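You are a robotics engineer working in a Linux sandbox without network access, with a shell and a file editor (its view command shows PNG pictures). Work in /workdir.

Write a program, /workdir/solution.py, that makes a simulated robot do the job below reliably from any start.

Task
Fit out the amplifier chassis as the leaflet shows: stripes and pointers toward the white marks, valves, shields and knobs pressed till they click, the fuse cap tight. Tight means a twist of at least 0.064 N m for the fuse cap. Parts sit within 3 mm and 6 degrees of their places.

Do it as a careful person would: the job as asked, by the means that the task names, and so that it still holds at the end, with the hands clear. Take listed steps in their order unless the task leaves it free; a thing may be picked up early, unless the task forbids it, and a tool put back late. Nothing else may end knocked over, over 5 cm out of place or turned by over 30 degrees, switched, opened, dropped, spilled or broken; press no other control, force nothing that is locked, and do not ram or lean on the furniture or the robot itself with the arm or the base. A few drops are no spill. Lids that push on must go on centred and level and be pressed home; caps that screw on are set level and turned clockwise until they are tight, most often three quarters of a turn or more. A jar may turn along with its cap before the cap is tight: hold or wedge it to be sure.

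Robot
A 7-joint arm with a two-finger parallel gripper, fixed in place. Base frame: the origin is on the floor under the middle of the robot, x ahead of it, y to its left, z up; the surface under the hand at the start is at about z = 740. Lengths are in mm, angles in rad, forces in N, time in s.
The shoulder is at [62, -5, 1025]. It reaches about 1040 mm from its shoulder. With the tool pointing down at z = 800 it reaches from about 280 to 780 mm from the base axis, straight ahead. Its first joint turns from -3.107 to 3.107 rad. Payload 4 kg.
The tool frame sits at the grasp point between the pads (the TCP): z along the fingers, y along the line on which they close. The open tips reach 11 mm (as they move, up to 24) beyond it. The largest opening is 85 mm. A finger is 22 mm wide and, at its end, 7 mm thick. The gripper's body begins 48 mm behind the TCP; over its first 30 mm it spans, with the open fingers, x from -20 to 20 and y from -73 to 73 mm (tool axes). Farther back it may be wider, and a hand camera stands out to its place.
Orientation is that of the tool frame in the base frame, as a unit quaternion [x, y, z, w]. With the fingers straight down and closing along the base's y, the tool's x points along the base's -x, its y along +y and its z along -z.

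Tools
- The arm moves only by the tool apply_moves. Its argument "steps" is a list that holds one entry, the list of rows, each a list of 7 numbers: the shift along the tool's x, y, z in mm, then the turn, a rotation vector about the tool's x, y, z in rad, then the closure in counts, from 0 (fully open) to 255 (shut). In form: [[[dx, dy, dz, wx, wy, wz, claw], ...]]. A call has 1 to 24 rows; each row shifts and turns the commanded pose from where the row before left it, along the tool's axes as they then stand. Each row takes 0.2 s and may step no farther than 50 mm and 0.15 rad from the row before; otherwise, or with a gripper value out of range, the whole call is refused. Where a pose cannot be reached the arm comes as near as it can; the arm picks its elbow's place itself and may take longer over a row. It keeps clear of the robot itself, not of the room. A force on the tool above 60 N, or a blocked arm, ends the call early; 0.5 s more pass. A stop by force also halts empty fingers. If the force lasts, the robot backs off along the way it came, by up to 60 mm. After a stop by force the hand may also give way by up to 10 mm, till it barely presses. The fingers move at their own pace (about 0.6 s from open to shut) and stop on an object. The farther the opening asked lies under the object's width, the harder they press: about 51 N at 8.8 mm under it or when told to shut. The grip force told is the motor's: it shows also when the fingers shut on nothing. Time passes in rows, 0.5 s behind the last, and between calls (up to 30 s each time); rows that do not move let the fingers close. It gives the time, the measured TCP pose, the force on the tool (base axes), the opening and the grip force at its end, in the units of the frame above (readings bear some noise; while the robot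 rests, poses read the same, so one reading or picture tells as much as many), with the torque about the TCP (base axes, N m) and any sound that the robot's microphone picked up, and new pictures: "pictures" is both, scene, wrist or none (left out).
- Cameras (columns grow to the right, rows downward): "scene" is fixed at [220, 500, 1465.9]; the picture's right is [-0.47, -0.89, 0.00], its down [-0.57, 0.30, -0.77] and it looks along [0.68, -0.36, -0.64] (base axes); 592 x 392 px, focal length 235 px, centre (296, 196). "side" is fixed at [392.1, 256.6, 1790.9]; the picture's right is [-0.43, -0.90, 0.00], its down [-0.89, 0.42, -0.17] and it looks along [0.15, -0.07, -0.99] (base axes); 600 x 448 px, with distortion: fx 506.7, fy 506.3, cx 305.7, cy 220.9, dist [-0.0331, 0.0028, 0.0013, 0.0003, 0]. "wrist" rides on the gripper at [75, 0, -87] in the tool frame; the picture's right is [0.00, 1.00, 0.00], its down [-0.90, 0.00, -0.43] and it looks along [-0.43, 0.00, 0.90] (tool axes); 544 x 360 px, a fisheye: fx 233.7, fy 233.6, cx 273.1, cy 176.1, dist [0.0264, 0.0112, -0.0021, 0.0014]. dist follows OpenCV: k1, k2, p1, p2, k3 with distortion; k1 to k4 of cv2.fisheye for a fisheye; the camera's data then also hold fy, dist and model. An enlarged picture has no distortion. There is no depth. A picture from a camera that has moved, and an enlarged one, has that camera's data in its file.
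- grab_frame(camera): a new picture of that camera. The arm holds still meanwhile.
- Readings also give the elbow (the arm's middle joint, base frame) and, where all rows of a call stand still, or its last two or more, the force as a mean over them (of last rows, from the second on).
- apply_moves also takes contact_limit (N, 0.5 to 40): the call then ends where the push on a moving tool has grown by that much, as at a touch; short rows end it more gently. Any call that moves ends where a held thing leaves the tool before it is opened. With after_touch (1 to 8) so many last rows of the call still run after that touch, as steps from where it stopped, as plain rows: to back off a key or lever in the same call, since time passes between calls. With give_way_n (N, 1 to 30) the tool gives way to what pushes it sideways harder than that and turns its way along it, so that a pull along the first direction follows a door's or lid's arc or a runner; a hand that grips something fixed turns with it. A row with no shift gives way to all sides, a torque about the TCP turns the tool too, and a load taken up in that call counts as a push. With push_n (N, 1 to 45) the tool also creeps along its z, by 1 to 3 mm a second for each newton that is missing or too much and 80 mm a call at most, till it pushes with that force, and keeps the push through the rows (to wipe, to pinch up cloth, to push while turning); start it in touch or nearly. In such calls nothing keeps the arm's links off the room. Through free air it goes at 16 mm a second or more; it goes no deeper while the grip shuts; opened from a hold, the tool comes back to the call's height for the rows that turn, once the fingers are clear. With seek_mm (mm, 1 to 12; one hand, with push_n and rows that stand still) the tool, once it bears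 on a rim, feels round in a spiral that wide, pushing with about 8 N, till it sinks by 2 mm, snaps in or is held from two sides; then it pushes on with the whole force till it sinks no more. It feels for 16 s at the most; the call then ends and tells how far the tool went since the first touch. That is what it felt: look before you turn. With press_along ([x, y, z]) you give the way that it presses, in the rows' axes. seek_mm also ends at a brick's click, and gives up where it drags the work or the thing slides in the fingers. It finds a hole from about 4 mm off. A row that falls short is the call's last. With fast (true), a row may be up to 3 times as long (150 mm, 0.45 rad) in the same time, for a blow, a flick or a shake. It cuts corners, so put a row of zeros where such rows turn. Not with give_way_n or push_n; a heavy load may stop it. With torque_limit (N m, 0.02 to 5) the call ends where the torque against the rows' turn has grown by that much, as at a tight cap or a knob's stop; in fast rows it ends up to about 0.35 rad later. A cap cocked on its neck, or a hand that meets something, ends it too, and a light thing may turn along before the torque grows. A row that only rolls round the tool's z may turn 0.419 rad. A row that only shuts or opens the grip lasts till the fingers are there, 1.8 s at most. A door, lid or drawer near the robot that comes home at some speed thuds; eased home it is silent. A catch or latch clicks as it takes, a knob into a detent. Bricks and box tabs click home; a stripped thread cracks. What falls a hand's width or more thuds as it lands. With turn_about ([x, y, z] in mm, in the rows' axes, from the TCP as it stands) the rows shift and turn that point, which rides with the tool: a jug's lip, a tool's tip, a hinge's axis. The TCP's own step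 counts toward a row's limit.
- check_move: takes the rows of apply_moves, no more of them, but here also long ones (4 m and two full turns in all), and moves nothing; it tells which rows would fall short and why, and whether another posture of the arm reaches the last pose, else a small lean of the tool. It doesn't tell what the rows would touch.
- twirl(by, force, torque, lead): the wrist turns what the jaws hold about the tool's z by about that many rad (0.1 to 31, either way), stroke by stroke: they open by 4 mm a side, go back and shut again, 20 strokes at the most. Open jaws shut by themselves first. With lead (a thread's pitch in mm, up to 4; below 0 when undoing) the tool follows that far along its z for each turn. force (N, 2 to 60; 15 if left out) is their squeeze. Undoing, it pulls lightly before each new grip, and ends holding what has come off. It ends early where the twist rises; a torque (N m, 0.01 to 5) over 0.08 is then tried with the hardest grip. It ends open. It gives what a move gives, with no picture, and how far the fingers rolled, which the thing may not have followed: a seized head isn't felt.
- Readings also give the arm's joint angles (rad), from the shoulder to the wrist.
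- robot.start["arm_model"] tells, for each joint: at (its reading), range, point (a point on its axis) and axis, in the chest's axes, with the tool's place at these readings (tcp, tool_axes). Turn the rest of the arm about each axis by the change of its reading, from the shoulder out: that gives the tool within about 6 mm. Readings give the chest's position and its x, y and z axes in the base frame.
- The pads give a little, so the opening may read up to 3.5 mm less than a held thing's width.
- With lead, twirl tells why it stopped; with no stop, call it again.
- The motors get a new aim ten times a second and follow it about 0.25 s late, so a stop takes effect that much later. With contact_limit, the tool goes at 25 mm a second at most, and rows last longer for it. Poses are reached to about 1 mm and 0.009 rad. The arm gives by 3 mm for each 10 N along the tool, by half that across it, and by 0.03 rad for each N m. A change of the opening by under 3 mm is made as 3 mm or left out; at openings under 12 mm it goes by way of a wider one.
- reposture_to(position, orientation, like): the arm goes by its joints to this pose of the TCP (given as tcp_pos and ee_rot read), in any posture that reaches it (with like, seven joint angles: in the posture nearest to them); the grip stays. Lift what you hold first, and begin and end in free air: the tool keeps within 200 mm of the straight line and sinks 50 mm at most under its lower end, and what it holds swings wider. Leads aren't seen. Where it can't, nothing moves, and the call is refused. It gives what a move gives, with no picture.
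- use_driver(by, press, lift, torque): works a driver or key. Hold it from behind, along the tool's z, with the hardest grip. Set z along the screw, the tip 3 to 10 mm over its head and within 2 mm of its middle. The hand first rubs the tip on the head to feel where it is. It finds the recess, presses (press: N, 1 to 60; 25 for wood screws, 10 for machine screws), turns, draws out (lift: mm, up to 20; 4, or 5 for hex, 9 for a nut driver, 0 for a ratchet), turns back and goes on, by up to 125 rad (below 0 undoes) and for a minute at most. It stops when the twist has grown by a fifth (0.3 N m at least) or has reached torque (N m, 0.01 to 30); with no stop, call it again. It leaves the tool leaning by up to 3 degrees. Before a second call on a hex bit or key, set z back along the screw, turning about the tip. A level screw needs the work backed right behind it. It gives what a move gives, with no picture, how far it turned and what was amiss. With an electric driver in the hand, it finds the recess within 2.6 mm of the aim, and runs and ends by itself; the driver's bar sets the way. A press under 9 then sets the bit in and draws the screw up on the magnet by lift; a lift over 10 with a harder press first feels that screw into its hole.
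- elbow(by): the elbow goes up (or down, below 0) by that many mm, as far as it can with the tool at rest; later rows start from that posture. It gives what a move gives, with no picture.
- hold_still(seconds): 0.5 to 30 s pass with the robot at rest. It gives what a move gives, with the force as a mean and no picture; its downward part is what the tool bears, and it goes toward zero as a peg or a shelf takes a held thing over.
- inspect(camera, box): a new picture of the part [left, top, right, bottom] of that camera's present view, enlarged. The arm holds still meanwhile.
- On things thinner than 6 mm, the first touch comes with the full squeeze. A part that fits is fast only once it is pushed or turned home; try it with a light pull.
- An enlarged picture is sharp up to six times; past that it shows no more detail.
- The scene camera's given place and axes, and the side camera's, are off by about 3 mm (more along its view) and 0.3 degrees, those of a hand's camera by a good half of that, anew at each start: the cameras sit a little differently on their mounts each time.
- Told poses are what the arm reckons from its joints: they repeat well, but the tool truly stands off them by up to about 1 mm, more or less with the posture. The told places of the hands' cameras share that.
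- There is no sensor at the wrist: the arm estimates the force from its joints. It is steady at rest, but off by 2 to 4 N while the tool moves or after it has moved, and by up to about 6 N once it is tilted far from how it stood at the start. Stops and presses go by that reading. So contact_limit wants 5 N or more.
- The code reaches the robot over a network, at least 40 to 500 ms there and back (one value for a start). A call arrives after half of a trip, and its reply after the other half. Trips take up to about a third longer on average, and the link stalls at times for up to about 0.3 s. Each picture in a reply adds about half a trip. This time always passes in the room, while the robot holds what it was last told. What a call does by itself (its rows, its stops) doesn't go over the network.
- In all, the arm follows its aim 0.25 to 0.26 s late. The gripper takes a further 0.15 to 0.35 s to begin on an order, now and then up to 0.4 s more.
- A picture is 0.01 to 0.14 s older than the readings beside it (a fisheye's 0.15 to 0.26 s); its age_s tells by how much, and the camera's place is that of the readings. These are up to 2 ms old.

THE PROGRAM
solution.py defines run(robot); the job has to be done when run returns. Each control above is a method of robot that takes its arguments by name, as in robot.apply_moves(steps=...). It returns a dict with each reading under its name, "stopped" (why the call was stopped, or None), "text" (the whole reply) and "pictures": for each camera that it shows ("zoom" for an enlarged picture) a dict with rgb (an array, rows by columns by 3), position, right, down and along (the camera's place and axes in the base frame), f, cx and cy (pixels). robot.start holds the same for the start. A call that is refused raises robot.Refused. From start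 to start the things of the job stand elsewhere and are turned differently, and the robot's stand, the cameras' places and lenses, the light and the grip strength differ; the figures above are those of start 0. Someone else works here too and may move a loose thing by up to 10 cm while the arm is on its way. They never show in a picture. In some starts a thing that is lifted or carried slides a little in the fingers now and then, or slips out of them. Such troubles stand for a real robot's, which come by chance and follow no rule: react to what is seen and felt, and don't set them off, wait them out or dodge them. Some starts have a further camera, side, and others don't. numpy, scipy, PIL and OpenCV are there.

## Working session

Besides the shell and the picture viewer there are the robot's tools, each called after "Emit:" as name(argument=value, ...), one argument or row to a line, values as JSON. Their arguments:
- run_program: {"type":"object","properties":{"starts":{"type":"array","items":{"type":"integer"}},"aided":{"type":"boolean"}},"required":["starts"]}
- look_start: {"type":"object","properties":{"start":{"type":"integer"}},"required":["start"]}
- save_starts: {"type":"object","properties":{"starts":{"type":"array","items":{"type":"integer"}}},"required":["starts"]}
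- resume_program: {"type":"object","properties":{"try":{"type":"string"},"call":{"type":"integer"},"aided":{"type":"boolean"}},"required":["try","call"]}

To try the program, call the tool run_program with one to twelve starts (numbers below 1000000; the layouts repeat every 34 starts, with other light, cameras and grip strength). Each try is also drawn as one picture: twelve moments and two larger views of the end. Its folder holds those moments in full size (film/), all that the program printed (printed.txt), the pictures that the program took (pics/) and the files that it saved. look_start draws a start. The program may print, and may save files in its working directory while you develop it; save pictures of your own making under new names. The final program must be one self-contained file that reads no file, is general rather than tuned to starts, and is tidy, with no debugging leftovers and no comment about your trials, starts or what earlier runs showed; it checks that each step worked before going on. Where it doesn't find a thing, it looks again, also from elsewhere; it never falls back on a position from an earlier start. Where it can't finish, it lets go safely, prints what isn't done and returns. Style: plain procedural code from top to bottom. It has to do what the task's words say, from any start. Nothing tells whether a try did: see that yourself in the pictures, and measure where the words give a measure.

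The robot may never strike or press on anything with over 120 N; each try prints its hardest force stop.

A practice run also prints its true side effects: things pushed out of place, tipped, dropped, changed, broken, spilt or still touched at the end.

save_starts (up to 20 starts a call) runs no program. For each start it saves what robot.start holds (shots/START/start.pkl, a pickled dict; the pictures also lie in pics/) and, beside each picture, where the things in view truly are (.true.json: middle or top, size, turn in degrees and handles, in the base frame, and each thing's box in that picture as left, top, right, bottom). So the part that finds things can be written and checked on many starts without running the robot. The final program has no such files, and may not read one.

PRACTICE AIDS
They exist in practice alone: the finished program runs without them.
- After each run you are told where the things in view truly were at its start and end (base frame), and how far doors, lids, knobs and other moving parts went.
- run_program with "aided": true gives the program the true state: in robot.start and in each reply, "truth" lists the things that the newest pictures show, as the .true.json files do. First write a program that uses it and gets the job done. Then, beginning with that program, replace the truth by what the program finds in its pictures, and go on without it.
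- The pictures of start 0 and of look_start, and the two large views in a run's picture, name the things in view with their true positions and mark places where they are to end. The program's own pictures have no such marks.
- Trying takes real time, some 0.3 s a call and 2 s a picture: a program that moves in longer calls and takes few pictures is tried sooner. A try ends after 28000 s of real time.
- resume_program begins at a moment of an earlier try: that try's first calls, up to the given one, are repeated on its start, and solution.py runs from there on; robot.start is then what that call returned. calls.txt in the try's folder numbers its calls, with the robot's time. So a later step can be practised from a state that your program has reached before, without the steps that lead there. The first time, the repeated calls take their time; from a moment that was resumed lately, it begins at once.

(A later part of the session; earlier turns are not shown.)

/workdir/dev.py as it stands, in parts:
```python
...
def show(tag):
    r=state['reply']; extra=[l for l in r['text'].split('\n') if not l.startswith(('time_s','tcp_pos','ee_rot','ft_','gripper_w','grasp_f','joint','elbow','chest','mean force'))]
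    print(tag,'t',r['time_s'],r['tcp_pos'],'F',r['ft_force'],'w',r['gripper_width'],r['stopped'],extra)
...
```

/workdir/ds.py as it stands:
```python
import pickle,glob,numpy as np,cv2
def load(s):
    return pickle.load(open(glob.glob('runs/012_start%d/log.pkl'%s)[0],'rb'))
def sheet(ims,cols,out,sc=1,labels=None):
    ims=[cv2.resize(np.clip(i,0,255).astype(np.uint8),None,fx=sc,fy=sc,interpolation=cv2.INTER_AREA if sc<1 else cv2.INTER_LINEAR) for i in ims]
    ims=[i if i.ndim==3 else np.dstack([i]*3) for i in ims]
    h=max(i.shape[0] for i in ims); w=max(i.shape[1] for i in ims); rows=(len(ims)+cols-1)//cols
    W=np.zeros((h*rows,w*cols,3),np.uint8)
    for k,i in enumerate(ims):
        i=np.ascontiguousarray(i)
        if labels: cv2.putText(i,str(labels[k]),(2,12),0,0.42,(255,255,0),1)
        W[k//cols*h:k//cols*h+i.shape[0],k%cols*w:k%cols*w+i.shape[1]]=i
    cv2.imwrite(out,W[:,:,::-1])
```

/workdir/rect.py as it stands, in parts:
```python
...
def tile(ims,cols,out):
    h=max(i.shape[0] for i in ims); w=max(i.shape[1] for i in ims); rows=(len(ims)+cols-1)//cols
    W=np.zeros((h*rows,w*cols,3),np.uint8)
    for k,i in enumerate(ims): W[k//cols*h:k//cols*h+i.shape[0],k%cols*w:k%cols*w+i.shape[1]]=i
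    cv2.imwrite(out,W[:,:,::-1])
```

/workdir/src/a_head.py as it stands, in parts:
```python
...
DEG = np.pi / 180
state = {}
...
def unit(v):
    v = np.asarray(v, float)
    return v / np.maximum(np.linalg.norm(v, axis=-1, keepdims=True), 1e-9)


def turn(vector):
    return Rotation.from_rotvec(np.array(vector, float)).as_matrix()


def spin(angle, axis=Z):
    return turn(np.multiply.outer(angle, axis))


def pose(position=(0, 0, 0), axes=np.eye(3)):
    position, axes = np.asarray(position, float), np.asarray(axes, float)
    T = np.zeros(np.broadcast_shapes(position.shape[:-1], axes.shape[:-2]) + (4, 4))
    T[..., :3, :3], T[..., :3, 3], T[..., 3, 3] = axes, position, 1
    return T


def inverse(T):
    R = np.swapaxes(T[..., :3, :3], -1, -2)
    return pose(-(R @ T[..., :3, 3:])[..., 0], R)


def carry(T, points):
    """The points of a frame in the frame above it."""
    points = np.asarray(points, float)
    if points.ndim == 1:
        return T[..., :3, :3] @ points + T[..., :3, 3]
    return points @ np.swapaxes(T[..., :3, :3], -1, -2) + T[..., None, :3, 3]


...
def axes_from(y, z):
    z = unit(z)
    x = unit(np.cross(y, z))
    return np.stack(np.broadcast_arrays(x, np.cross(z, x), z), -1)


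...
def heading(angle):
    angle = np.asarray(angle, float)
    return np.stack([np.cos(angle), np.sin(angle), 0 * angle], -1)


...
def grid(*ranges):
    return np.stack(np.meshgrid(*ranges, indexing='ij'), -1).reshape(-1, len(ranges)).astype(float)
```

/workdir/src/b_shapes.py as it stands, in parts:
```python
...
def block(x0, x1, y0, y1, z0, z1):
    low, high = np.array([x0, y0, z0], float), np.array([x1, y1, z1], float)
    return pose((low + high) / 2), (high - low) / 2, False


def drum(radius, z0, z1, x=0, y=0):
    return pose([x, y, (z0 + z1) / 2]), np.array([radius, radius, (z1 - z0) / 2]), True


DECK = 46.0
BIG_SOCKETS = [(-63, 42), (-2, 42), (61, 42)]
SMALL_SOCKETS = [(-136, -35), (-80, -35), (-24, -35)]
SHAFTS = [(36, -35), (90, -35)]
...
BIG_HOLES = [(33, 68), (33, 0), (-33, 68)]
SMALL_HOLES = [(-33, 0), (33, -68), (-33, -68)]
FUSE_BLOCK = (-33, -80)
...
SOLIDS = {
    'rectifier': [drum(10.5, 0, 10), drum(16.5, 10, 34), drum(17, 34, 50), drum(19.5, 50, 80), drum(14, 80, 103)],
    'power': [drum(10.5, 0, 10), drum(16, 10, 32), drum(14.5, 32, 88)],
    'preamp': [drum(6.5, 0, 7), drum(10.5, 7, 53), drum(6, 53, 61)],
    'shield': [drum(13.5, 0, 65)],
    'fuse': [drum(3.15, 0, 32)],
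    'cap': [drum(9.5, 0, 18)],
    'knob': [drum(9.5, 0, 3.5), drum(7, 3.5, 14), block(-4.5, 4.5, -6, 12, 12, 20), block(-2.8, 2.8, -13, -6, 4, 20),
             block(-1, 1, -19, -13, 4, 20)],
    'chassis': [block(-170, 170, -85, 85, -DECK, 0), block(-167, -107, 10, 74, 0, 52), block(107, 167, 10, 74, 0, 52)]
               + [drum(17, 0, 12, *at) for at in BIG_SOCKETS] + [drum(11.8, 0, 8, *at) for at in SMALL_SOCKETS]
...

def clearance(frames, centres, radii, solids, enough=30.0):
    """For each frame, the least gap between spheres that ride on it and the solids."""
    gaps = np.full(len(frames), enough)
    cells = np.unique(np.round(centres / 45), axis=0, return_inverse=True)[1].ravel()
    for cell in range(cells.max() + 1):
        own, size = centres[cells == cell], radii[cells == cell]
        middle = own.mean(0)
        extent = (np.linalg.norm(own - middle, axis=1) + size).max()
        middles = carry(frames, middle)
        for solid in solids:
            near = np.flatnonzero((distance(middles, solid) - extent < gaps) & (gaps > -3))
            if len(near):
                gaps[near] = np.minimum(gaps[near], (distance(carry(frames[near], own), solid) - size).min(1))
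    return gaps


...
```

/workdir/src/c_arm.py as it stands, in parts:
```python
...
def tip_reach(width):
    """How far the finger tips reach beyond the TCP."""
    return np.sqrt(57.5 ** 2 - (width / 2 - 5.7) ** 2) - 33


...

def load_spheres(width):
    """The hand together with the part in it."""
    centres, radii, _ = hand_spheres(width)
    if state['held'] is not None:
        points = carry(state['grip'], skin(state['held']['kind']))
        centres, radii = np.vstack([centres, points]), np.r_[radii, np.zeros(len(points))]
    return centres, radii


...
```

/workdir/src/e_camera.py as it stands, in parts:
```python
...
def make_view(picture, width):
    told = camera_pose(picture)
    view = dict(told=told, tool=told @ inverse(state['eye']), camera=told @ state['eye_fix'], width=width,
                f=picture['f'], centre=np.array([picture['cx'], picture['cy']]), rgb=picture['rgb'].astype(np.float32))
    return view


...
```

View /workdir/tmp/a.png

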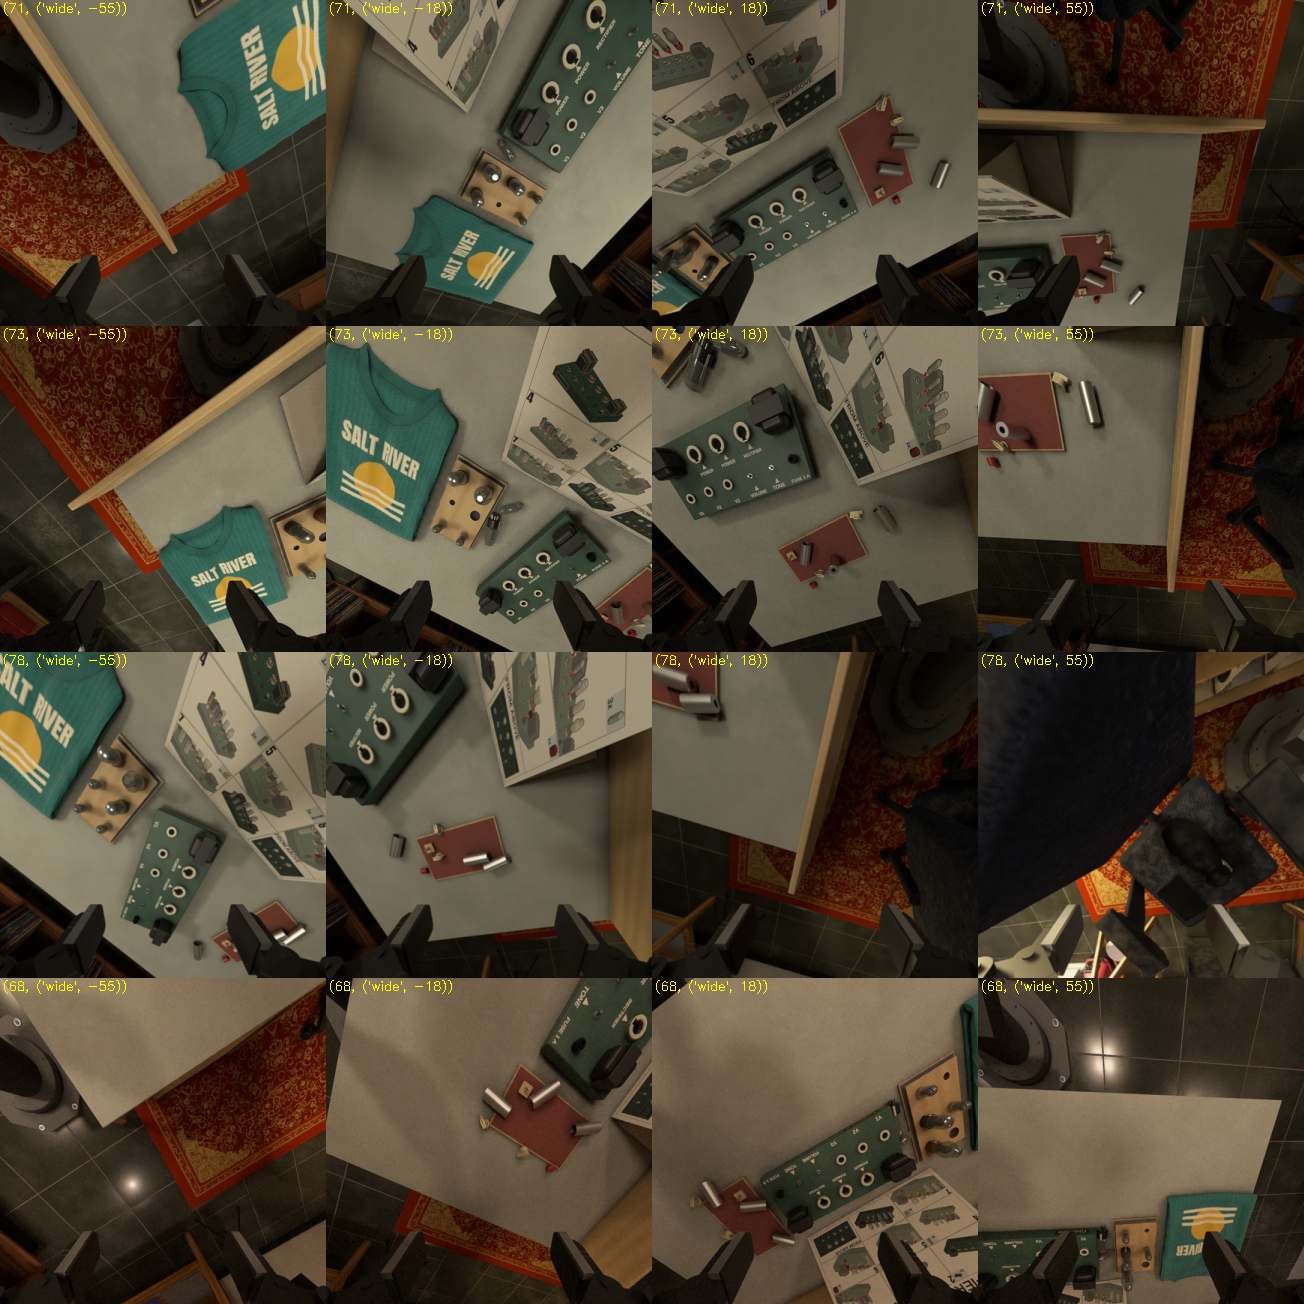

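View /workdir/tmp/b.png

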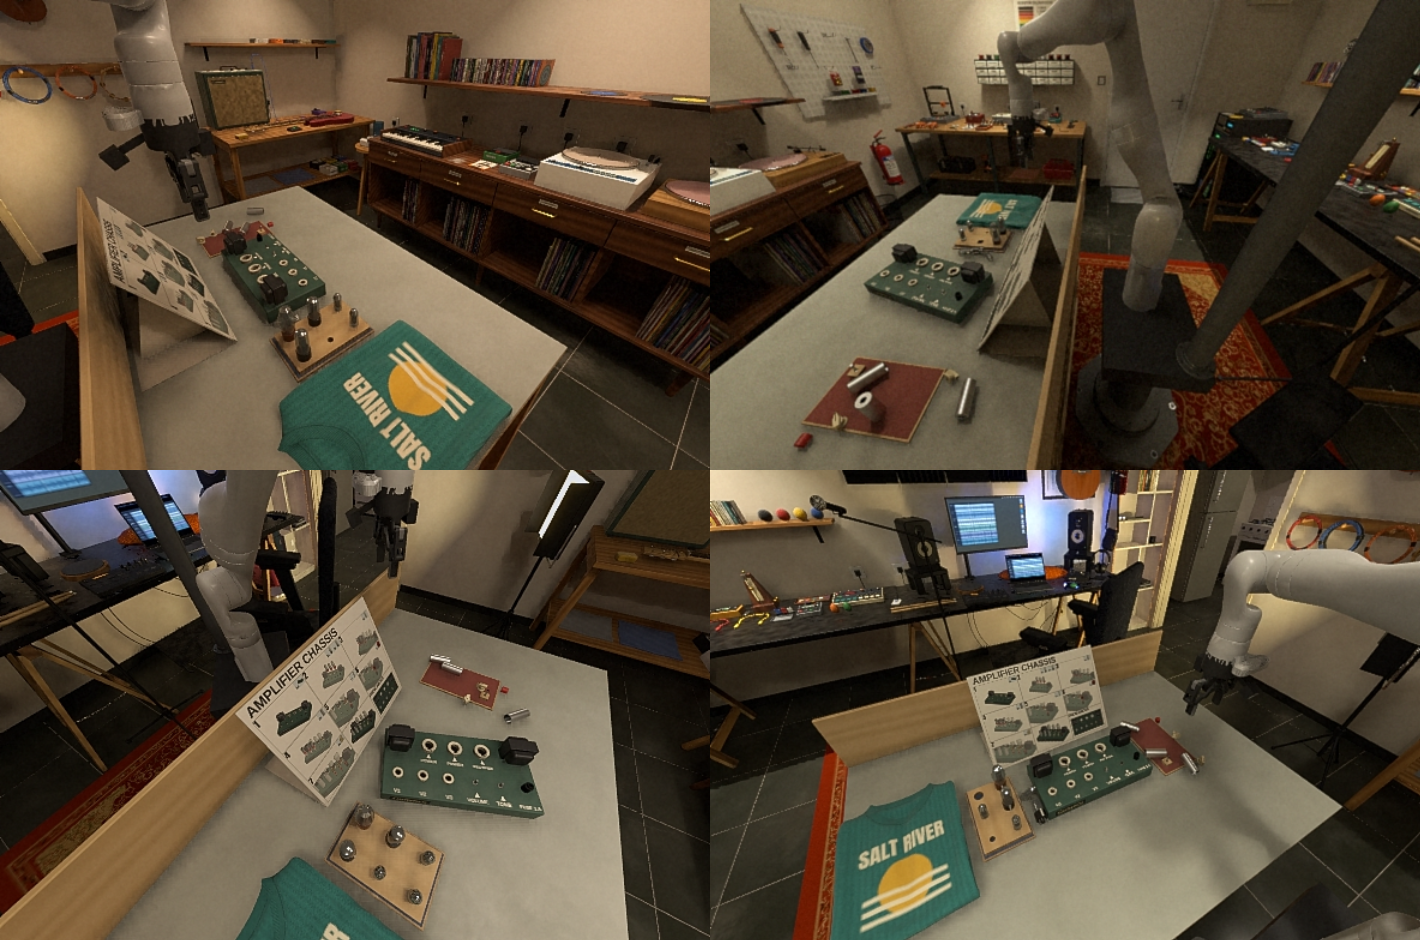

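```bash
cd /workdir
python - <<'EOF'
import re
s=open('src/b_shapes.py').read()
s=s.replace("""    'knob': [drum(9.5, 0, 3.5), drum(7, 3.5, 14), block(-4.5, 4.5, -6, 12, 12, 20), block(-2.8, 2.8, -13, -6, 4, 20),
             block(-1, 1, -19, -13, 4, 20)],
""","""    'knob': [drum(9.5, 0, 3.5), drum(7, 3.5, 14), block(-4.5, 4.5, -3, 12, 12, 20), block(-2.2, 2.2, -11, -3, 4, 20)]
            + [(pose([1.7 * side, -10.8, 12], spin(-15 * side * DEG)), np.array([0.7, 8, 8]), False) for side in (1, -1)],
""")
s=s.replace('''def clearance(frames''','''def first_hit(origins, rays, solids, shrink=0.0):
    """How far the rays go till they enter a solid."""
    nearest = np.full(rays.shape[:-1], np.inf)
    for T, half, is_round in solids:
        o, d, half = (origins - T[:3, 3]) @ T[:3, :3], rays @ T[:3, :3] + 1e-9, half - shrink
        enter, leave = (-np.sign(d) * half - o) / d, (np.sign(d) * half - o) / d
        if is_round:
            a, b = d[..., 0] ** 2 + d[..., 1] ** 2, o[..., 0] * d[..., 0] + o[..., 1] * d[..., 1]
            root = np.sqrt(np.maximum(b * b - a * (o[..., 0] ** 2 + o[..., 1] ** 2 - half[0] ** 2), 0))
            enter[..., 0] = enter[..., 1] = (-b - root) / a
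            leave[..., 0] = leave[..., 1] = (-b + root) / a
        enter, leave = np.maximum(enter.max(-1), 0), leave.min(-1)
        nearest = np.where(leave > enter, np.minimum(nearest, enter), nearest)
    return nearest


def clearance(frames''')
open('src/b_shapes.py','w').write(s)
EOF
cat > src/b_views.py <<'EOF'


# ---------------------------------------------------------------- the things' edges and colours

def line(a, b, gap=1.0):
    """Samples of a straight edge: place, direction, surface normal (zero at a crease or mark) and length."""
    a, b = np.array(a, float), np.array(b, float)
    length = np.linalg.norm(b - a)
    n = int(np.ceil(length / gap))
    return np.c_[a + (np.arange(n)[:, None] + 0.5) / n * (b - a), np.tile([*unit(b - a), 0, 0, 0, length / n], (n, 1))]


def loop(corners, z, gap=1.0):
    return np.vstack([line((*a, z), (*b, z), gap) for a, b in zip(corners, corners[1:] + corners[:1])])


def oblong(x, y, z, gap=4.0, at=(0, 0)):
    return loop([(at[0] + i * x, at[1] + j * y) for i, j in ((-1, -1), (1, -1), (1, 1), (-1, 1))], z, gap)


def ring(radius, z, x=0, y=0):
    n = int(np.clip(radius * 6, 20, 60))
    out = heading(np.arange(n) * 2 * np.pi / n)
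    return np.c_[radius * out + (x, y, z), np.cross(Z, out), 0 * out, np.full(n, 2 * np.pi * radius / n)]


def lathe(*profile, x=0, y=0):
    """Samples of a turned surface; those on its silhouette count as edges."""
    samples = []
    for (r0, z0), (r1, z1) in zip(profile, profile[1:]):
        for out in heading(np.arange(72) * 5 * DEG):
            side = line(r0 * out + (x, y, z0), r1 * out + (x, y, z1), 2.0)
            side[:, 6:9] = np.cross(np.cross(Z, out), side[0, 3:6])
            samples.append(side)
    return np.vstack(samples)


def pins(radius, z):
    return np.vstack([line(radius * out, radius * out + z * Z) for out in heading(np.arange(7) * 2 * np.pi / 7)])


def triangle(x, apex, base):
    return loop([(x, apex), (x - 5.15, base), (x + 5.15, base)], 0)


def patch(tint, xs, ys, z):
    """Samples of a flat coloured area: place, normal and tint."""
    return np.array([[x, y, z, 0, 0, 1, list(TINTS).index(tint)] for x, y in grid(xs, ys)])


def band(tint, radii, levels, facing=None, x=0, y=0):
    """Samples of a coloured wall, or of a disc that faces up (1) or down (-1)."""
    return np.array([[*(r * heading(a) + (x, y, z)), *(facing * Z if facing else heading(a)), list(TINTS).index(tint)]
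                     for r, z, a in grid(radii, levels, np.arange(12) * 30 * DEG)])


# redness, blueness and brightness against the table (as logarithms), and how far each may stray
TINTS = {
    'black': ((0, 0, -1.2), (0.3, 0.3, 0.7)),
    'hole': ((0, 0, -1.2), (0.3, 0.3, 0.7)),
    'brown': ((0.5, -0.5, -0.4), (0.3, 0.3, 0.7)),
    'glass': ((0, 0, -0.2), (0.2, 0.2, 0.7)),
    'steel': ((0, 0, 0), (0.2, 0.2, 0.7)),
    'red': ((1.2, 0, -0.4), (0.4, 0.3, 0.7)),
    'bore': ((1.2, 0, -1.2), (0.4, 0.3, 0.7)),
    'cream': ((0.1, -0.1, 0.4), (0.1, 0.1, 0.5)),
    'ceramic': ((0, 0, 0.3), (0.1, 0.1, 0.5)),
    'green': ((-0.4, 0, -0.8), (0.15, 0.15, 0.6)),
    'wood': ((0.2, -0.3, 0.2), (0.1, 0.15, 0.5)),
    'felt': ((0.6, 0, -0.6), (0.2, 0.2, 0.6)),
    'paper': ((0, 0, 0.2), (0.1, 0.1, 0.5)),
}
BLADE = [(4.5, 12), (-4.5, 12), (-4.5, -3), (-0.3, -19), (0.3, -19), (4.5, -3)]
BEAK = [(-3.4, -7.3), (0, -19), (3.4, -7.3)]

EDGES = {
    'rectifier': [pins(10.5, 10), lathe((16.5, 10), (16.5, 34)), ring(16.5, 10), ring(16.5, 34), ring(12, 101),
                  lathe((15, 34), (19.5, 65), (19.5, 72), (13, 86), (12, 99))],
    'power': [pins(10.5, 10), lathe((16, 10), (16, 32)), ring(16, 10), ring(16, 32), ring(9, 88),
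              lathe((14.5, 32), (14.5, 77), (9, 88))],
    'preamp': [pins(6.5, 7), lathe((10.5, 7), (10.5, 49), (6.5, 57), (1, 61)), ring(10.5, 7), ring(10.3, 16.5), ring(10.3, 44.5)],
    'shield': [lathe((13.5, 0), (13.5, 64)), ring(13.5, 0), ring(12.3, 0), ring(13.3, 65), ring(6.5, 65)],
    'fuse': [lathe((3.15, 0), (3.15, 32))] + [ring(3.15, z) for z in (0, 6, 26, 32)],
    'cap': [lathe((9.5, 0), (9.5, 17)), ring(9.5, 0), ring(6.7, 0), ring(9.3, 17.8)],
    'knob': [lathe((9.5, 0), (9.5, 3.5)), lathe((7, 3.5), (7, 12)), ring(9.5, 0), ring(9.3, 3.5), ring(3.2, 0),
             loop(BLADE, 20), loop(BLADE, 12), line((*BEAK[0], 4), (*BEAK[1], 4)), line((*BEAK[2], 4), (*BEAK[1], 4)),
             line((0, -19, 4), (0, -19, 20)), line((4.5, 12, 12), (4.5, 12, 20)), line((-4.5, 12, 12), (-4.5, 12, 20)),
             loop([(0.6, -2), (-0.6, -2), (-0.6, -17), (0.6, -17)], 20)],
    'chassis': [ring(r, 10.4, *at) for at in BIG_SOCKETS for r in (17, 10.05)]
               + [ring(r, 6.5, *at) for at in SMALL_SOCKETS for r in (11.76, 6.65)]
               + [triangle(x, 22.16, 11.9) for x, _ in BIG_SOCKETS] + [triangle(x, -56.76, -67) for x, _ in SHAFTS]
               + [oblong(169.4, 84.5, -1.9) * ([1] * 9 + [0.3])],
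    'rack': [oblong(60, 95, 20), oblong(67.5, 105, 8)] + [ring(13.3, 20, *at) for at in BIG_HOLES]
            + [ring(7.3, 20, *at) for at in SMALL_HOLES],
    'board': [oblong(67.5, 115, 7), oblong(64.5, 112, 8), oblong(12.5, 12.5, 18, 1.5, FUSE_BLOCK)],
}
COLOURS = {
    'rectifier': [band('brown', [16.5], (13, 19, 25, 31)), band('glass', [17], (50, 70))],
    'power': [band('black', [16], (13, 18, 24, 29)), band('glass', [14.5], (45, 65))],
    'preamp': [band('glass', [10.5], (12, 22, 32, 42))],
    'shield': [band('steel', [13.5], (6, 24, 41, 59)), band('hole', (2, 4), [65], 1), band('steel', [10], [65], 1)],
    'fuse': [band('steel', [3.15], (3, 16, 29))],
    'cap': [band('red', [9.5], (3, 8, 14)), band('red', (3, 7), [18], 1), band('bore', (2, 4.5), [0], -1)],
    'knob': [band('cream', [7], (6, 10)), band('cream', [9.5], [2]), band('cream', [6.5], [0], -1), band('cream', [8.2], [3.5], 1),
             patch('cream', (-2.5, 2.5), (-4, 0, 4, 9), 20), patch('black', [0], (-4, -8, -12, -15), 20)],
    'chassis': [patch('green', (-155, -108, -52, 5, 63, 120), (-72, -15), 0), patch('green', (-90, -32, 30, 90), [72], 0),
                patch('black', (-137, 137), (25, 42, 60), 52)]
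               + [band('ceramic', [13.5], [12], 1, *at)[::3] for at in BIG_SOCKETS]
               + [band('ceramic', [9.2], [8], 1, *at)[::3] for at in SMALL_SOCKETS],
    'rack': [patch('wood', (-54, 0, 54), (-88, -34, 34, 88), 20)],
    'board': [patch('felt', (-55, 0, 55), (-104, -50, 0, 50, 104), 8), patch('wood', (-41, -25), (-88, -72), 18)],
}
AROUND = unit(np.c_[heading(np.arange(600) * 2.39996)[:, :2] * np.sqrt(1 - np.linspace(-1, 1, 600) ** 2)[:, None],
                    np.linspace(-1, 1, 600)])


def middle_of(kind):
    return np.array([0, 0, LENGTH.get(kind, 0) / 2])


def aspects(kind):
    """For each way of looking at a thing: evenly spread samples of the edges and of the colours that show."""
    if kind not in state['aspects']:
        edges, colours, tables = np.vstack(EDGES[kind]), np.vstack(COLOURS[kind]), ([], [])
        far, count = (250, 96) if kind in LENGTH else (450, 400)
        for way in AROUND:
            rays = unit(middle_of(kind) + far * way - edges[:, :3])
            weight = edges[:, 9] * np.linalg.norm(np.cross(edges[:, 3:6], rays), axis=1)
            weight *= abs(np.sum(edges[:, 6:9] * rays, 1)) <= 2.5 * DEG * np.hypot(rays[:, 0], rays[:, 1])
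            shown = np.flatnonzero(weight)
            weight[shown] *= np.isinf(first_hit(edges[shown, :3], rays[shown], OPAQUE[kind], 0.4))
            tables[0].append(edges[spread(weight, count), :6])
            rays = np.tile(way, (len(colours), 1))
            weight = np.maximum(colours[:, 3:6] @ way - 0.2, 0) * np.isinf(first_hit(colours[:, :3], rays, OPAQUE[kind], 0.4))
            tables[1].append(colours[spread(weight, count // 4)][:, [0, 1, 2, 6]])
        state['aspects'][kind] = [np.array(table, np.float32) for table in tables]
    return state['aspects'][kind]


def spread(weight, count):
    total = np.cumsum(weight + 1e-9)
    return np.searchsorted(total, (np.arange(count) + 0.5) / count * total[-1])


LENGTH = dict(rectifier=103, power=88, preamp=61, shield=65, fuse=32, cap=18, knob=20)
OPAQUE = dict(SOLIDS,
              rectifier=SOLIDS['rectifier'][:2] + [drum(15, 34, 80), drum(11, 80, 100)],
              power=SOLIDS['power'][:2] + [drum(14.3, 32, 77), drum(9, 77, 88)],
              preamp=[drum(6.5, 0, 7), drum(10.3, 7, 49)],
              chassis=[block(-168, 168, -83, 83, -DECK, -2)] + SOLIDS['chassis'][1:3])
EOF
cat > src/f_fit.py <<'EOF'


# ---------------------------------------------------------------- matching things to pictures

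def sample(image, pixels):
    flat = pixels.reshape(-1, 2).astype(np.float32)
    padded = np.zeros((-(-len(flat) // 4096) * 4096, 2), np.float32)
    padded[:len(flat)] = flat
    values = cv2.remap(image, padded.reshape(-1, 4096, 2), None, cv2.INTER_LINEAR)
    return values.reshape(len(padded), -1)[:len(flat)].reshape(pixels.shape[:-1] + image.shape[2:])


def tints_of(view):
    """Redness, blueness and brightness of each pixel, against the table."""
    if 'tints' not in view:
        r, g, b = np.log(cv2.GaussianBlur(view['rgb'], (0, 0), 1.0) + 4).transpose(2, 0, 1)
        light = (r + g + b) / 3
        view['tints'] = np.dstack([r - g - state['grey'][0], b - g - state['grey'][1], light - np.percentile(light, 75)])
        view['tints'] = view['tints'].astype(np.float32)
    return view['tints']


def lines_of(view, blur):
    """The picture's edges, smeared over about blur pixels: their strength and doubled direction, as a vector."""
    level = int(np.clip(np.round(2 * np.log2(blur)), 0, 9))
    if 'lines' not in view:
        logs = np.log(cv2.GaussianBlur(view['rgb'], (0, 0), 1.0) + 12)
        dx, dy = cv2.Scharr(logs, -1, 1, 0) / 32, cv2.Scharr(logs, -1, 0, 1) / 32
        field = cv2.GaussianBlur(np.dstack([(dx * dx - dy * dy).sum(2), 2 * (dx * dy).sum(2)]), (0, 0), 0.8)
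        power, angle = np.hypot(field[..., 0], field[..., 1]), np.arctan2(field[..., 1], field[..., 0]) / 2
        pixels = np.dstack(np.meshgrid(np.arange(power.shape[1]), np.arange(power.shape[0])))
        across = heading(angle)[..., :2]
        crest = (power >= sample(power, pixels + across)) & (power >= sample(power, pixels - across))
        floor = 8 * np.percentile(power, 35) + 2e-4
        view['lines'] = {'thin': (field * (crest / (power + floor))[..., None]).astype(np.float32)}
    if level not in view['lines']:
        sigma = 2 ** (level / 2)
        view['lines'][level] = cv2.GaussianBlur(view['lines']['thin'], (0, 0), sigma) * np.float32(2.5 * sigma)
    return view['lines'][level], 2 ** (level / 2)


def cover(views, solids):
    """Notes in each view how far away the hand and these solids are, so that what they hide isn't looked for."""
    for view in views:
        rows, columns = view['rgb'].shape[:2]
        pixels = np.dstack(np.meshgrid(np.arange(0, columns, 4), np.arange(0, rows, 4))) + 1.5
        rays = np.dstack([(pixels - view['centre']) / view['f'], np.ones(pixels.shape[:2])]) @ view['camera'][:3, :3].T
        hand = [(view['tool'] @ T, half, is_round) for T, half, is_round in finger_solids(view['width'])]
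        view['depth'] = np.minimum(first_hit(view['camera'][:3, 3], rays, solids + hand), 1e4).astype(np.float32)


def in_view(view, local):
    """Pixels of points given in the camera's frame, and whether the points show."""
    pixels = local[..., :2] * (view['f'] / np.maximum(local[..., 2:], 1)) + view['centre'].astype(np.float32)
    cell = (pixels / 4).astype(int)
    rows, columns = view['depth'].shape
    inside = (pixels.min(-1) > 3) & (cell[..., 0] < columns - 1) & (cell[..., 1] < rows - 1)
    return pixels, inside & (view['depth'][cell[..., 1] * inside, cell[..., 0] * inside] > local[..., 2] - 4)


def aspect_in(view, kind, poses):
    """The poses in the camera's frame, and from which way each is seen."""
    local = (inverse(view['camera']) @ poses).astype(np.float32)
    way = -(carry(local, middle_of(kind))[:, None] @ local[:, :3, :3])[:, 0]
    return local, np.argmax(way.astype(np.float32) @ AROUND.T.astype(np.float32), 1)


def edge_response(view, kind, poses, blur, steps, skip=1):
    """How well the picture's edges agree with the thing's at steps (of about blur mm) across them."""
    local, aspect = aspect_in(view, kind, poses)
    edges, back = aspects(kind)[0][aspect, ::skip], np.swapaxes(local[:, :3, :3], 1, 2)
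    points = edges[..., :3] @ back + local[:, None, :3, 3]
    planes = np.cross(points, edges[..., 3:] @ back)
    planes /= np.hypot(planes[..., 0], planes[..., 1])[..., None] + 1e-6
    pixels, shown = in_view(view, points)
    image, sigma = lines_of(view, blur * view['f'] / max(np.median(points[:, 0, 2]), 50))
    found = sample(image, pixels + np.float32(sigma) * np.array(steps, np.float32)[:, None, None, None] * planes[..., :2])
    nx, ny = planes[..., 0], planes[..., 1]
    response = np.clip(found[..., 0] * (nx * nx - ny * ny) + found[..., 1] * 2 * nx * ny, -0.5, 1)
    return response, shown, points, planes, sigma


def colour_response(view, kind, poses):
    local, aspect = aspect_in(view, kind, poses)
    spots = aspects(kind)[1][aspect]
    pixels, shown = in_view(view, carry(local, spots[..., :3]).astype(np.float32))
    wanted = np.array(list(TINTS.values()), np.float32)[spots[..., 3].astype(int)]
    off = (sample(tints_of(view), pixels) - wanted[..., 0, :]) / wanted[..., 1, :]
    return 1 / (1 + (np.sum(off * off, -1) / 4) ** 2), shown


def agreement(kind, poses, views, blur, skip=1):
    """For each pose, how well its edges and its colours agree with the views (each up to 1), and how much of it shows."""
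    sums = np.zeros((4, len(poses)))
    for view in views:
        local = carry(inverse(view['camera']), carry(poses, middle_of(kind)))
        reach = np.linalg.norm(aspects(kind)[0][0, :, :3] - middle_of(kind), axis=1).max()
        seen = np.flatnonzero((abs(local[:, :2]).max(1) - reach < local[:, 2] * view['centre'].max() / view['f']))
        for some in np.array_split(seen, len(seen) // 3000 + 1) if len(seen) else ():
            response, shown = edge_response(view, kind, poses[some], blur, [0], skip)[:2]
            likeness, painted = colour_response(view, kind, poses[some])
            sums[:, some] += (response[0] * shown).mean(1), shown.mean(1), (likeness * painted).mean(1), painted.mean(1)
    return sums[0] / (sums[1] + 0.2), sums[2] / (sums[3] + 0.2), sums[1]


def refine(kind, poses, views, blurs, freedom, skip=1):
    """Draws each pose onto the edges in the views. freedom is the covariance of a step (shift, turn)."""
    for blur in blurs:
        normal, pull = np.zeros((len(poses), 6, 6)), np.zeros((len(poses), 6, 1))
        middles = carry(poses, middle_of(kind))
        for view in views:
            steps = np.array([-1.5, -0.75, 0, 0.75, 1.5])
            response, shown, points, planes, sigma = edge_response(view, kind, poses, blur, steps, skip)
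            response = np.maximum(response, 0) ** 2 * shown
            weight = response.mean(0)
            off = 1.6 * np.tensordot(steps, response, 1) / (response.sum(0) + 1e-6) * sigma * points[..., 2] / view['f']
            planes = planes @ view['camera'][:3, :3].T
            slope = np.concatenate([planes, np.cross(carry(view['camera'], points) - middles[:, None], planes)], -1)
            weighted = np.swapaxes(slope * weight[..., None], 1, 2) * (30 / weight.shape[1] / blur ** 2)
            normal, pull = normal + weighted @ slope, pull + weighted @ off[..., None]
        step = (freedom @ np.linalg.solve(normal @ freedom + np.eye(6), pull))[..., 0]
        poses = pose(middles + step[:, :3], turn(step[:, 3:]) @ poses[:, :3, :3]) @ pose(-middle_of(kind))
    return poses
EOF
python - <<'EOF'
s=open('/workdir/src/c_arm.py').read()
s=s.replace('''def load_spheres''','''def finger_solids(width):
    half, tip = width / 2, tip_reach(width)
    return [block(-x, x, *sorted(side * (half + np.array(ys))), tip - far, tip - near) for side in (1, -1)
            for x, ys, near, far in ((11.5, (-0.3, 8), -0.5, 38), (11.5, (5, 15), 6, 45), (20, (-2, 32), 37, 70))]


def load_spheres''')
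open('/workdir/src/c_arm.py','w').write(s)
EOF
cat > off.py <<'EOF'
# offline access to the program's functions
import glob,pickle,time,sys
for f in sorted(glob.glob('/workdir/src/*.py')): exec(compile(open(f).read(),f,'exec'))
from ds import load,sheet
np.set_printoptions(precision=2,suppress=True,linewidth=170)
state.update(aspects={},grey=np.zeros(2),eye_fix=np.eye(4),table=740.,things=[],held=None,shoulder=np.array([62,-5,1025.]))
def overlay(view,items,box=None,gain=True):
    im=view['rgb']; im=np.ascontiguousarray((255*np.clip(im/np.percentile(im,99.5),0,1)**.8).astype(np.uint8))
    for kind,T in items:
        local,a=aspect_in(view,kind,T[None]); e=aspects(kind)[0][a[0]]
        px,sh=in_view(view,carry(local[0],e[:,:3]))
        for p,s in zip(px,sh):
            if abs(p).max()<5000: cv2.circle(im,tuple(int(round(v*8)) for v in p),10,(0,255,255) if s else (255,0,255),-1,cv2.LINE_AA,3)
    return im
def views_of(L,pred):
    state['eye']=L['eye']
    return [make_view(p,w) for t,p,w in L['shots'] if t and pred(t)]
def truth_things(L):
    th={}
    for (k,c),t in L['truth'].items():
        c=np.array(c); R=spin(t['yaw']*DEG)
        if k=='chassis': th[k]=dict(kind=k,pose=pose([c[0],c[1],786],R))
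        elif k in('rack','board'): th[k]=dict(kind=k,pose=pose([c[0],c[1],740],R))
        elif k=='leaflet': th[k]=dict(kind=k,pose=pose(np.array([c[0],c[1],740])-96*R[:,1],R))
    return th
EOF
python - <<'EOF'
exec(open('/workdir/off.py').read())
for k in EDGES:
    t=time.time(); aspects(k); print(k,len(np.vstack(EDGES[k])),round(time.time()-t,2))
L=load(68)
V=views_of(L,lambda t:t[0] in('preamp','shield'))[:8]
ims=[]
for v in V:
    l,_=lines_of(v,1); ims+= [v['rgb']*1.5,255*np.clip(np.hypot(l[...,0],l[...,1]),0,1)]
sheet(ims,4,'tmp/a.png',.7)
EOF
```

```text
rectifier 3634 0.49
power 3196 0.45
preamp 2389 0.29
shield 2523 0.24
fuse 1232 0.16
cap 800 0.15
knob 876 0.42
chassis 1088 0.4
rack 639 0.22
board 430 0.18
```

View /workdir/tmp/a.png

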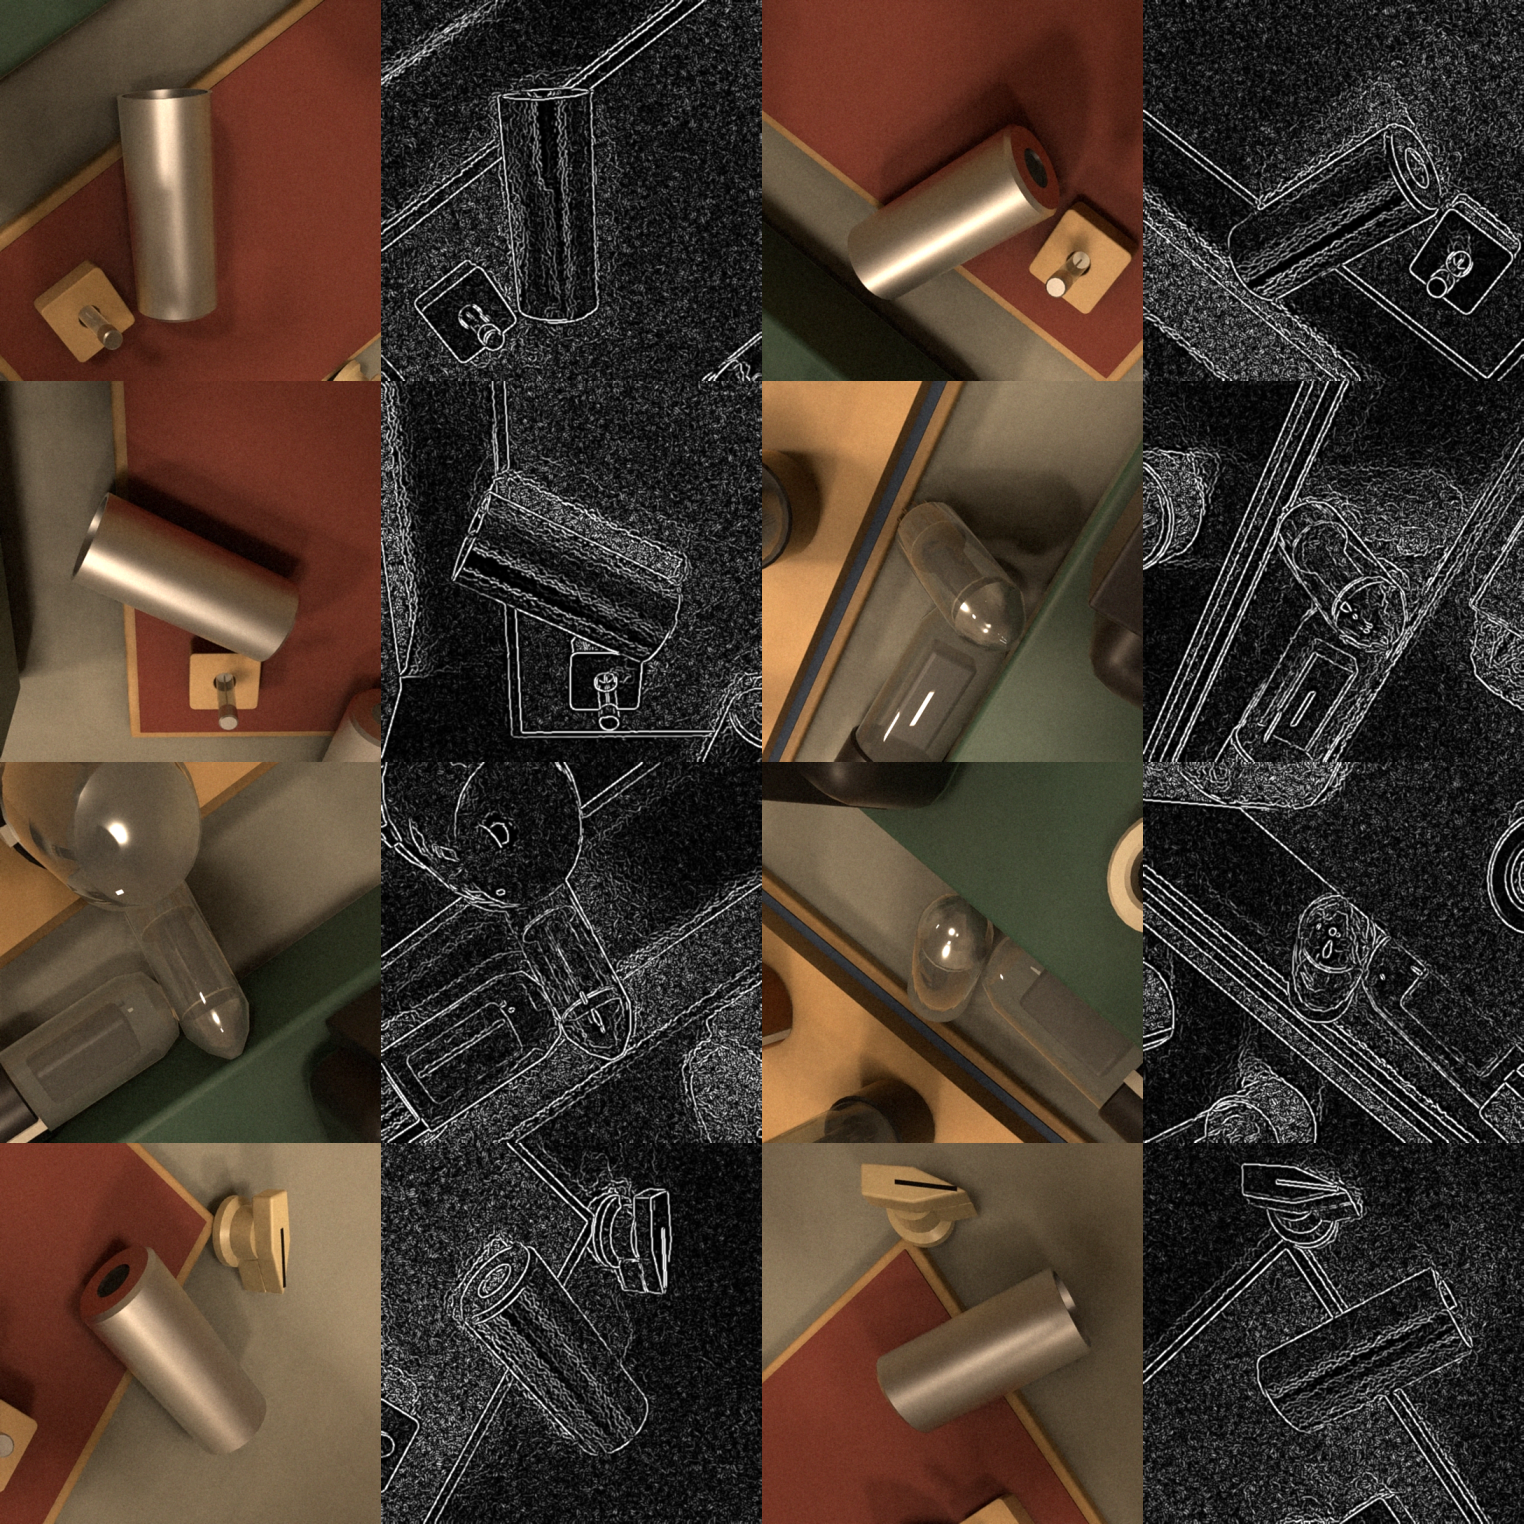

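```bash
cd /workdir && python - <<'EOF'
s=open('src/f_fit.py').read()
a=s.index("        logs = np.log(cv2.GaussianBlur(view['rgb'], (0, 0), 1.0) + 12)"); b=s.index("    if level not in view['lines']")
s=s[:a]+"""        logs = np.log(cv2.GaussianBlur(view['rgb'], (0, 0), 1.1) + 30)
        dx, dy = cv2.Scharr(logs, -1, 1, 0) / 32, cv2.Scharr(logs, -1, 0, 1) / 32
        field = cv2.GaussianBlur(np.dstack([(dx * dx - dy * dy).sum(2), 2 * (dx * dy).sum(2)]), (0, 0), 0.7)
        slope, angle = np.hypot(field[..., 0], field[..., 1]) ** 0.5, np.arctan2(field[..., 1], field[..., 0])
        pixels = np.dstack(np.meshgrid(np.arange(slope.shape[1]), np.arange(slope.shape[0])))
        beside = [sample(slope, pixels + step * heading(angle / 2)[..., :2]) for step in (-1, 1, -3, 3)]
        rise = np.maximum(slope - (beside[2] + beside[3]) / 2, 0) * (slope >= np.maximum(beside[0], beside[1]))
        strength = rise ** 2 / (rise ** 2 + (2.0 * np.percentile(slope, 35)) ** 2 + 0.006 ** 2)
        view['lines'] = {'thin': (heading(angle)[..., :2] * strength[..., None]).astype(np.float32)}
"""+s[b:]
s+='''

def freedom_of(shift, swing, axes=np.eye(3)):
    """The covariance of a step of about these shifts along, and turns about, the given axes."""
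    frame = np.kron(np.eye(2), axes)
    return frame @ np.diag(np.r_[shift * np.ones(3), swing * np.ones(3)] ** 2) @ frame.T


def merit_of(kind, poses, views, blur, skip=1):
    edges, colours, _ = agreement(kind, poses, views, blur, skip)
    return edges + COLOUR_WEIGHT * colours


def distinct(kind, poses, merit, count, apart):
    """The best poses that differ from each other by at least that many mm somewhere."""
    order = np.argsort(-merit)[:40 * count]
    reach = LENGTH.get(kind, 200) / 2
    marks = [middle_of(kind) + reach * Z, middle_of(kind) - reach * Z] + [middle_of(kind) - 1.5 * reach * Y] * (kind not in ROUND)
    places, chosen = carry(poses[order], np.array(marks)), []
    left = np.ones(len(order), bool)
    while left.any() and len(chosen) < count:
        chosen.append(np.argmax(left))
        left &= np.linalg.norm(places - places[chosen[-1]], axis=-1).max(1) > apart
    return poses[order[chosen]]


def sift(kind, seeds, views, blur, finest, count, freedom):
    """Narrows rough poses down to the few that suit the views best, the best first."""
    poses = distinct(kind, seeds, merit_of(kind, seeds, views, blur, 2), count, 2 * blur)
    while True:
        poses = refine(kind, poses, views, [blur, blur, 0.75 * blur], freedom, 1 + (len(poses) > 30))
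        blur, count = max(0.56 * blur, finest), max(count // 3, 6)
        poses = distinct(kind, poses, merit_of(kind, poses, views, blur), count, 2 * blur + 1)
        if blur == finest:
            poses = refine(kind, poses, views, [blur] * 3, freedom)
            return distinct(kind, poses, merit_of(kind, poses, views, blur), count, 2 * blur + 1)


def bearings(kind, step):
    """Orientations about that far apart that cover all the ways a part can lie."""
    ups = AROUND[spread(np.ones(len(AROUND)), int(4 * np.pi / step ** 2))]
    n = int(4 * np.pi / step ** 2)
    z = np.linspace(1, -1, n)
    ups = heading(np.arange(n) * 2.39996) * np.sqrt(1 - z * z)[:, None] + z[:, None] * Z
    axes = axes_from(Y + 0.01 * X + 0.02 * Z, ups)
    if kind in ROUND:
        return axes
    return (axes[:, None] @ spin(np.arange(0, 6.28, step))).reshape(-1, 3, 3)


COLOUR_WEIGHT = 0.0
ROUND = ('rectifier', 'power', 'preamp', 'shield', 'fuse', 'cap')
'''
open('src/f_fit.py','w').write(s)
EOF
cat > t1.py <<'EOF'
exec(open('/workdir/off.py').read())
res={}
for s in range(68,80):
    L=load(s); th=truth_things(L)
    V=views_of(L,lambda t:t[0]=='chassis'); cover(V,[])
    T=th['chassis']['pose'][None]
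    per=[refine('chassis',T,[v],[4,4,3,3,2,2,1.4,1,1,.7,.5,.5,.4,.4],freedom_of(5,.03))[0] for v in V]
    print(s,[ '%.2f'%agreement('chassis',p[None],[v],.5)[0][0] for p,v in zip(per,V)],[(inverse(T[0])@p)[:3,3] for p in per])
EOF
python t1.py
```

```text
68 ['0.66', '0.64', '0.62'] [array([-3.33, -0.75, -0.13]), array([-0.08,  0.94,  1.16]), array([-1.77, -2.5 ,  0.07])]
69 ['0.64', '0.64', '0.61'] [array([-0.67, -0.7 ,  0.95]), array([ 2.55, -1.18,  0.8 ]), array([ 0.9 , -2.13,  0.48])]
70 ['0.66', '0.61', '0.61'] [array([1.4 , 0.97, 0.33]), array([ 1.88,  0.29, -0.7 ]), array([ 1.21, -0.24,  0.22])]
71 ['0.67', '0.60', '0.67'] [array([1.69, 2.42, 0.61]), array([0.13, 3.  , 0.48]), array([2.79, 0.24, 0.39])]
72 ['0.66', '0.65', '0.64'] [array([ 0.92,  2.65, -0.13]), array([ 1.05, -0.62, -0.36]), array([ 0.07,  0.08, -0.74])]
73 ['0.66', '0.64', '0.63'] [array([ 0.91, -1.46, -1.1 ]), array([-1.73, -1.12, -0.19]), array([-0.26,  0.21, -0.65])]
74 ['0.65', '0.64', '0.62'] [array([ 0.42, -3.88,  0.28]), array([ 2.54, -1.17, -2.02]), array([-0.12, -3.09, -0.62])]
75 ['0.64', '0.62', '0.61'] [array([ 1.61,  0.48, -1.71]), array([-0.31, -1.41, -1.5 ]), array([-0.48, -0.84, -1.63])]
76 ['0.61', '0.62', '0.62'] [array([ 0.04, -1.93,  0.34]), array([-0.34, -0.79,  0.95]), array([ 1.05, -2.28, -0.49])]
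77 ['0.66', '0.64', '0.63'] [array([-0.48,  1.31,  2.1 ]), array([1.49, 0.99, 2.14]), array([0.21, 0.23, 2.47])]
78 ['0.62', '0.64'] [array([-0.16,  0.73, -1.24]), array([ 1.25, -1.24, -1.49])]
79 ['0.66', '0.62', '0.63'] [array([-2.23,  0.5 , -1.15]), array([-0.6 ,  2.01, -0.02]), array([ 0.65, -2.28, -1.41])]
```

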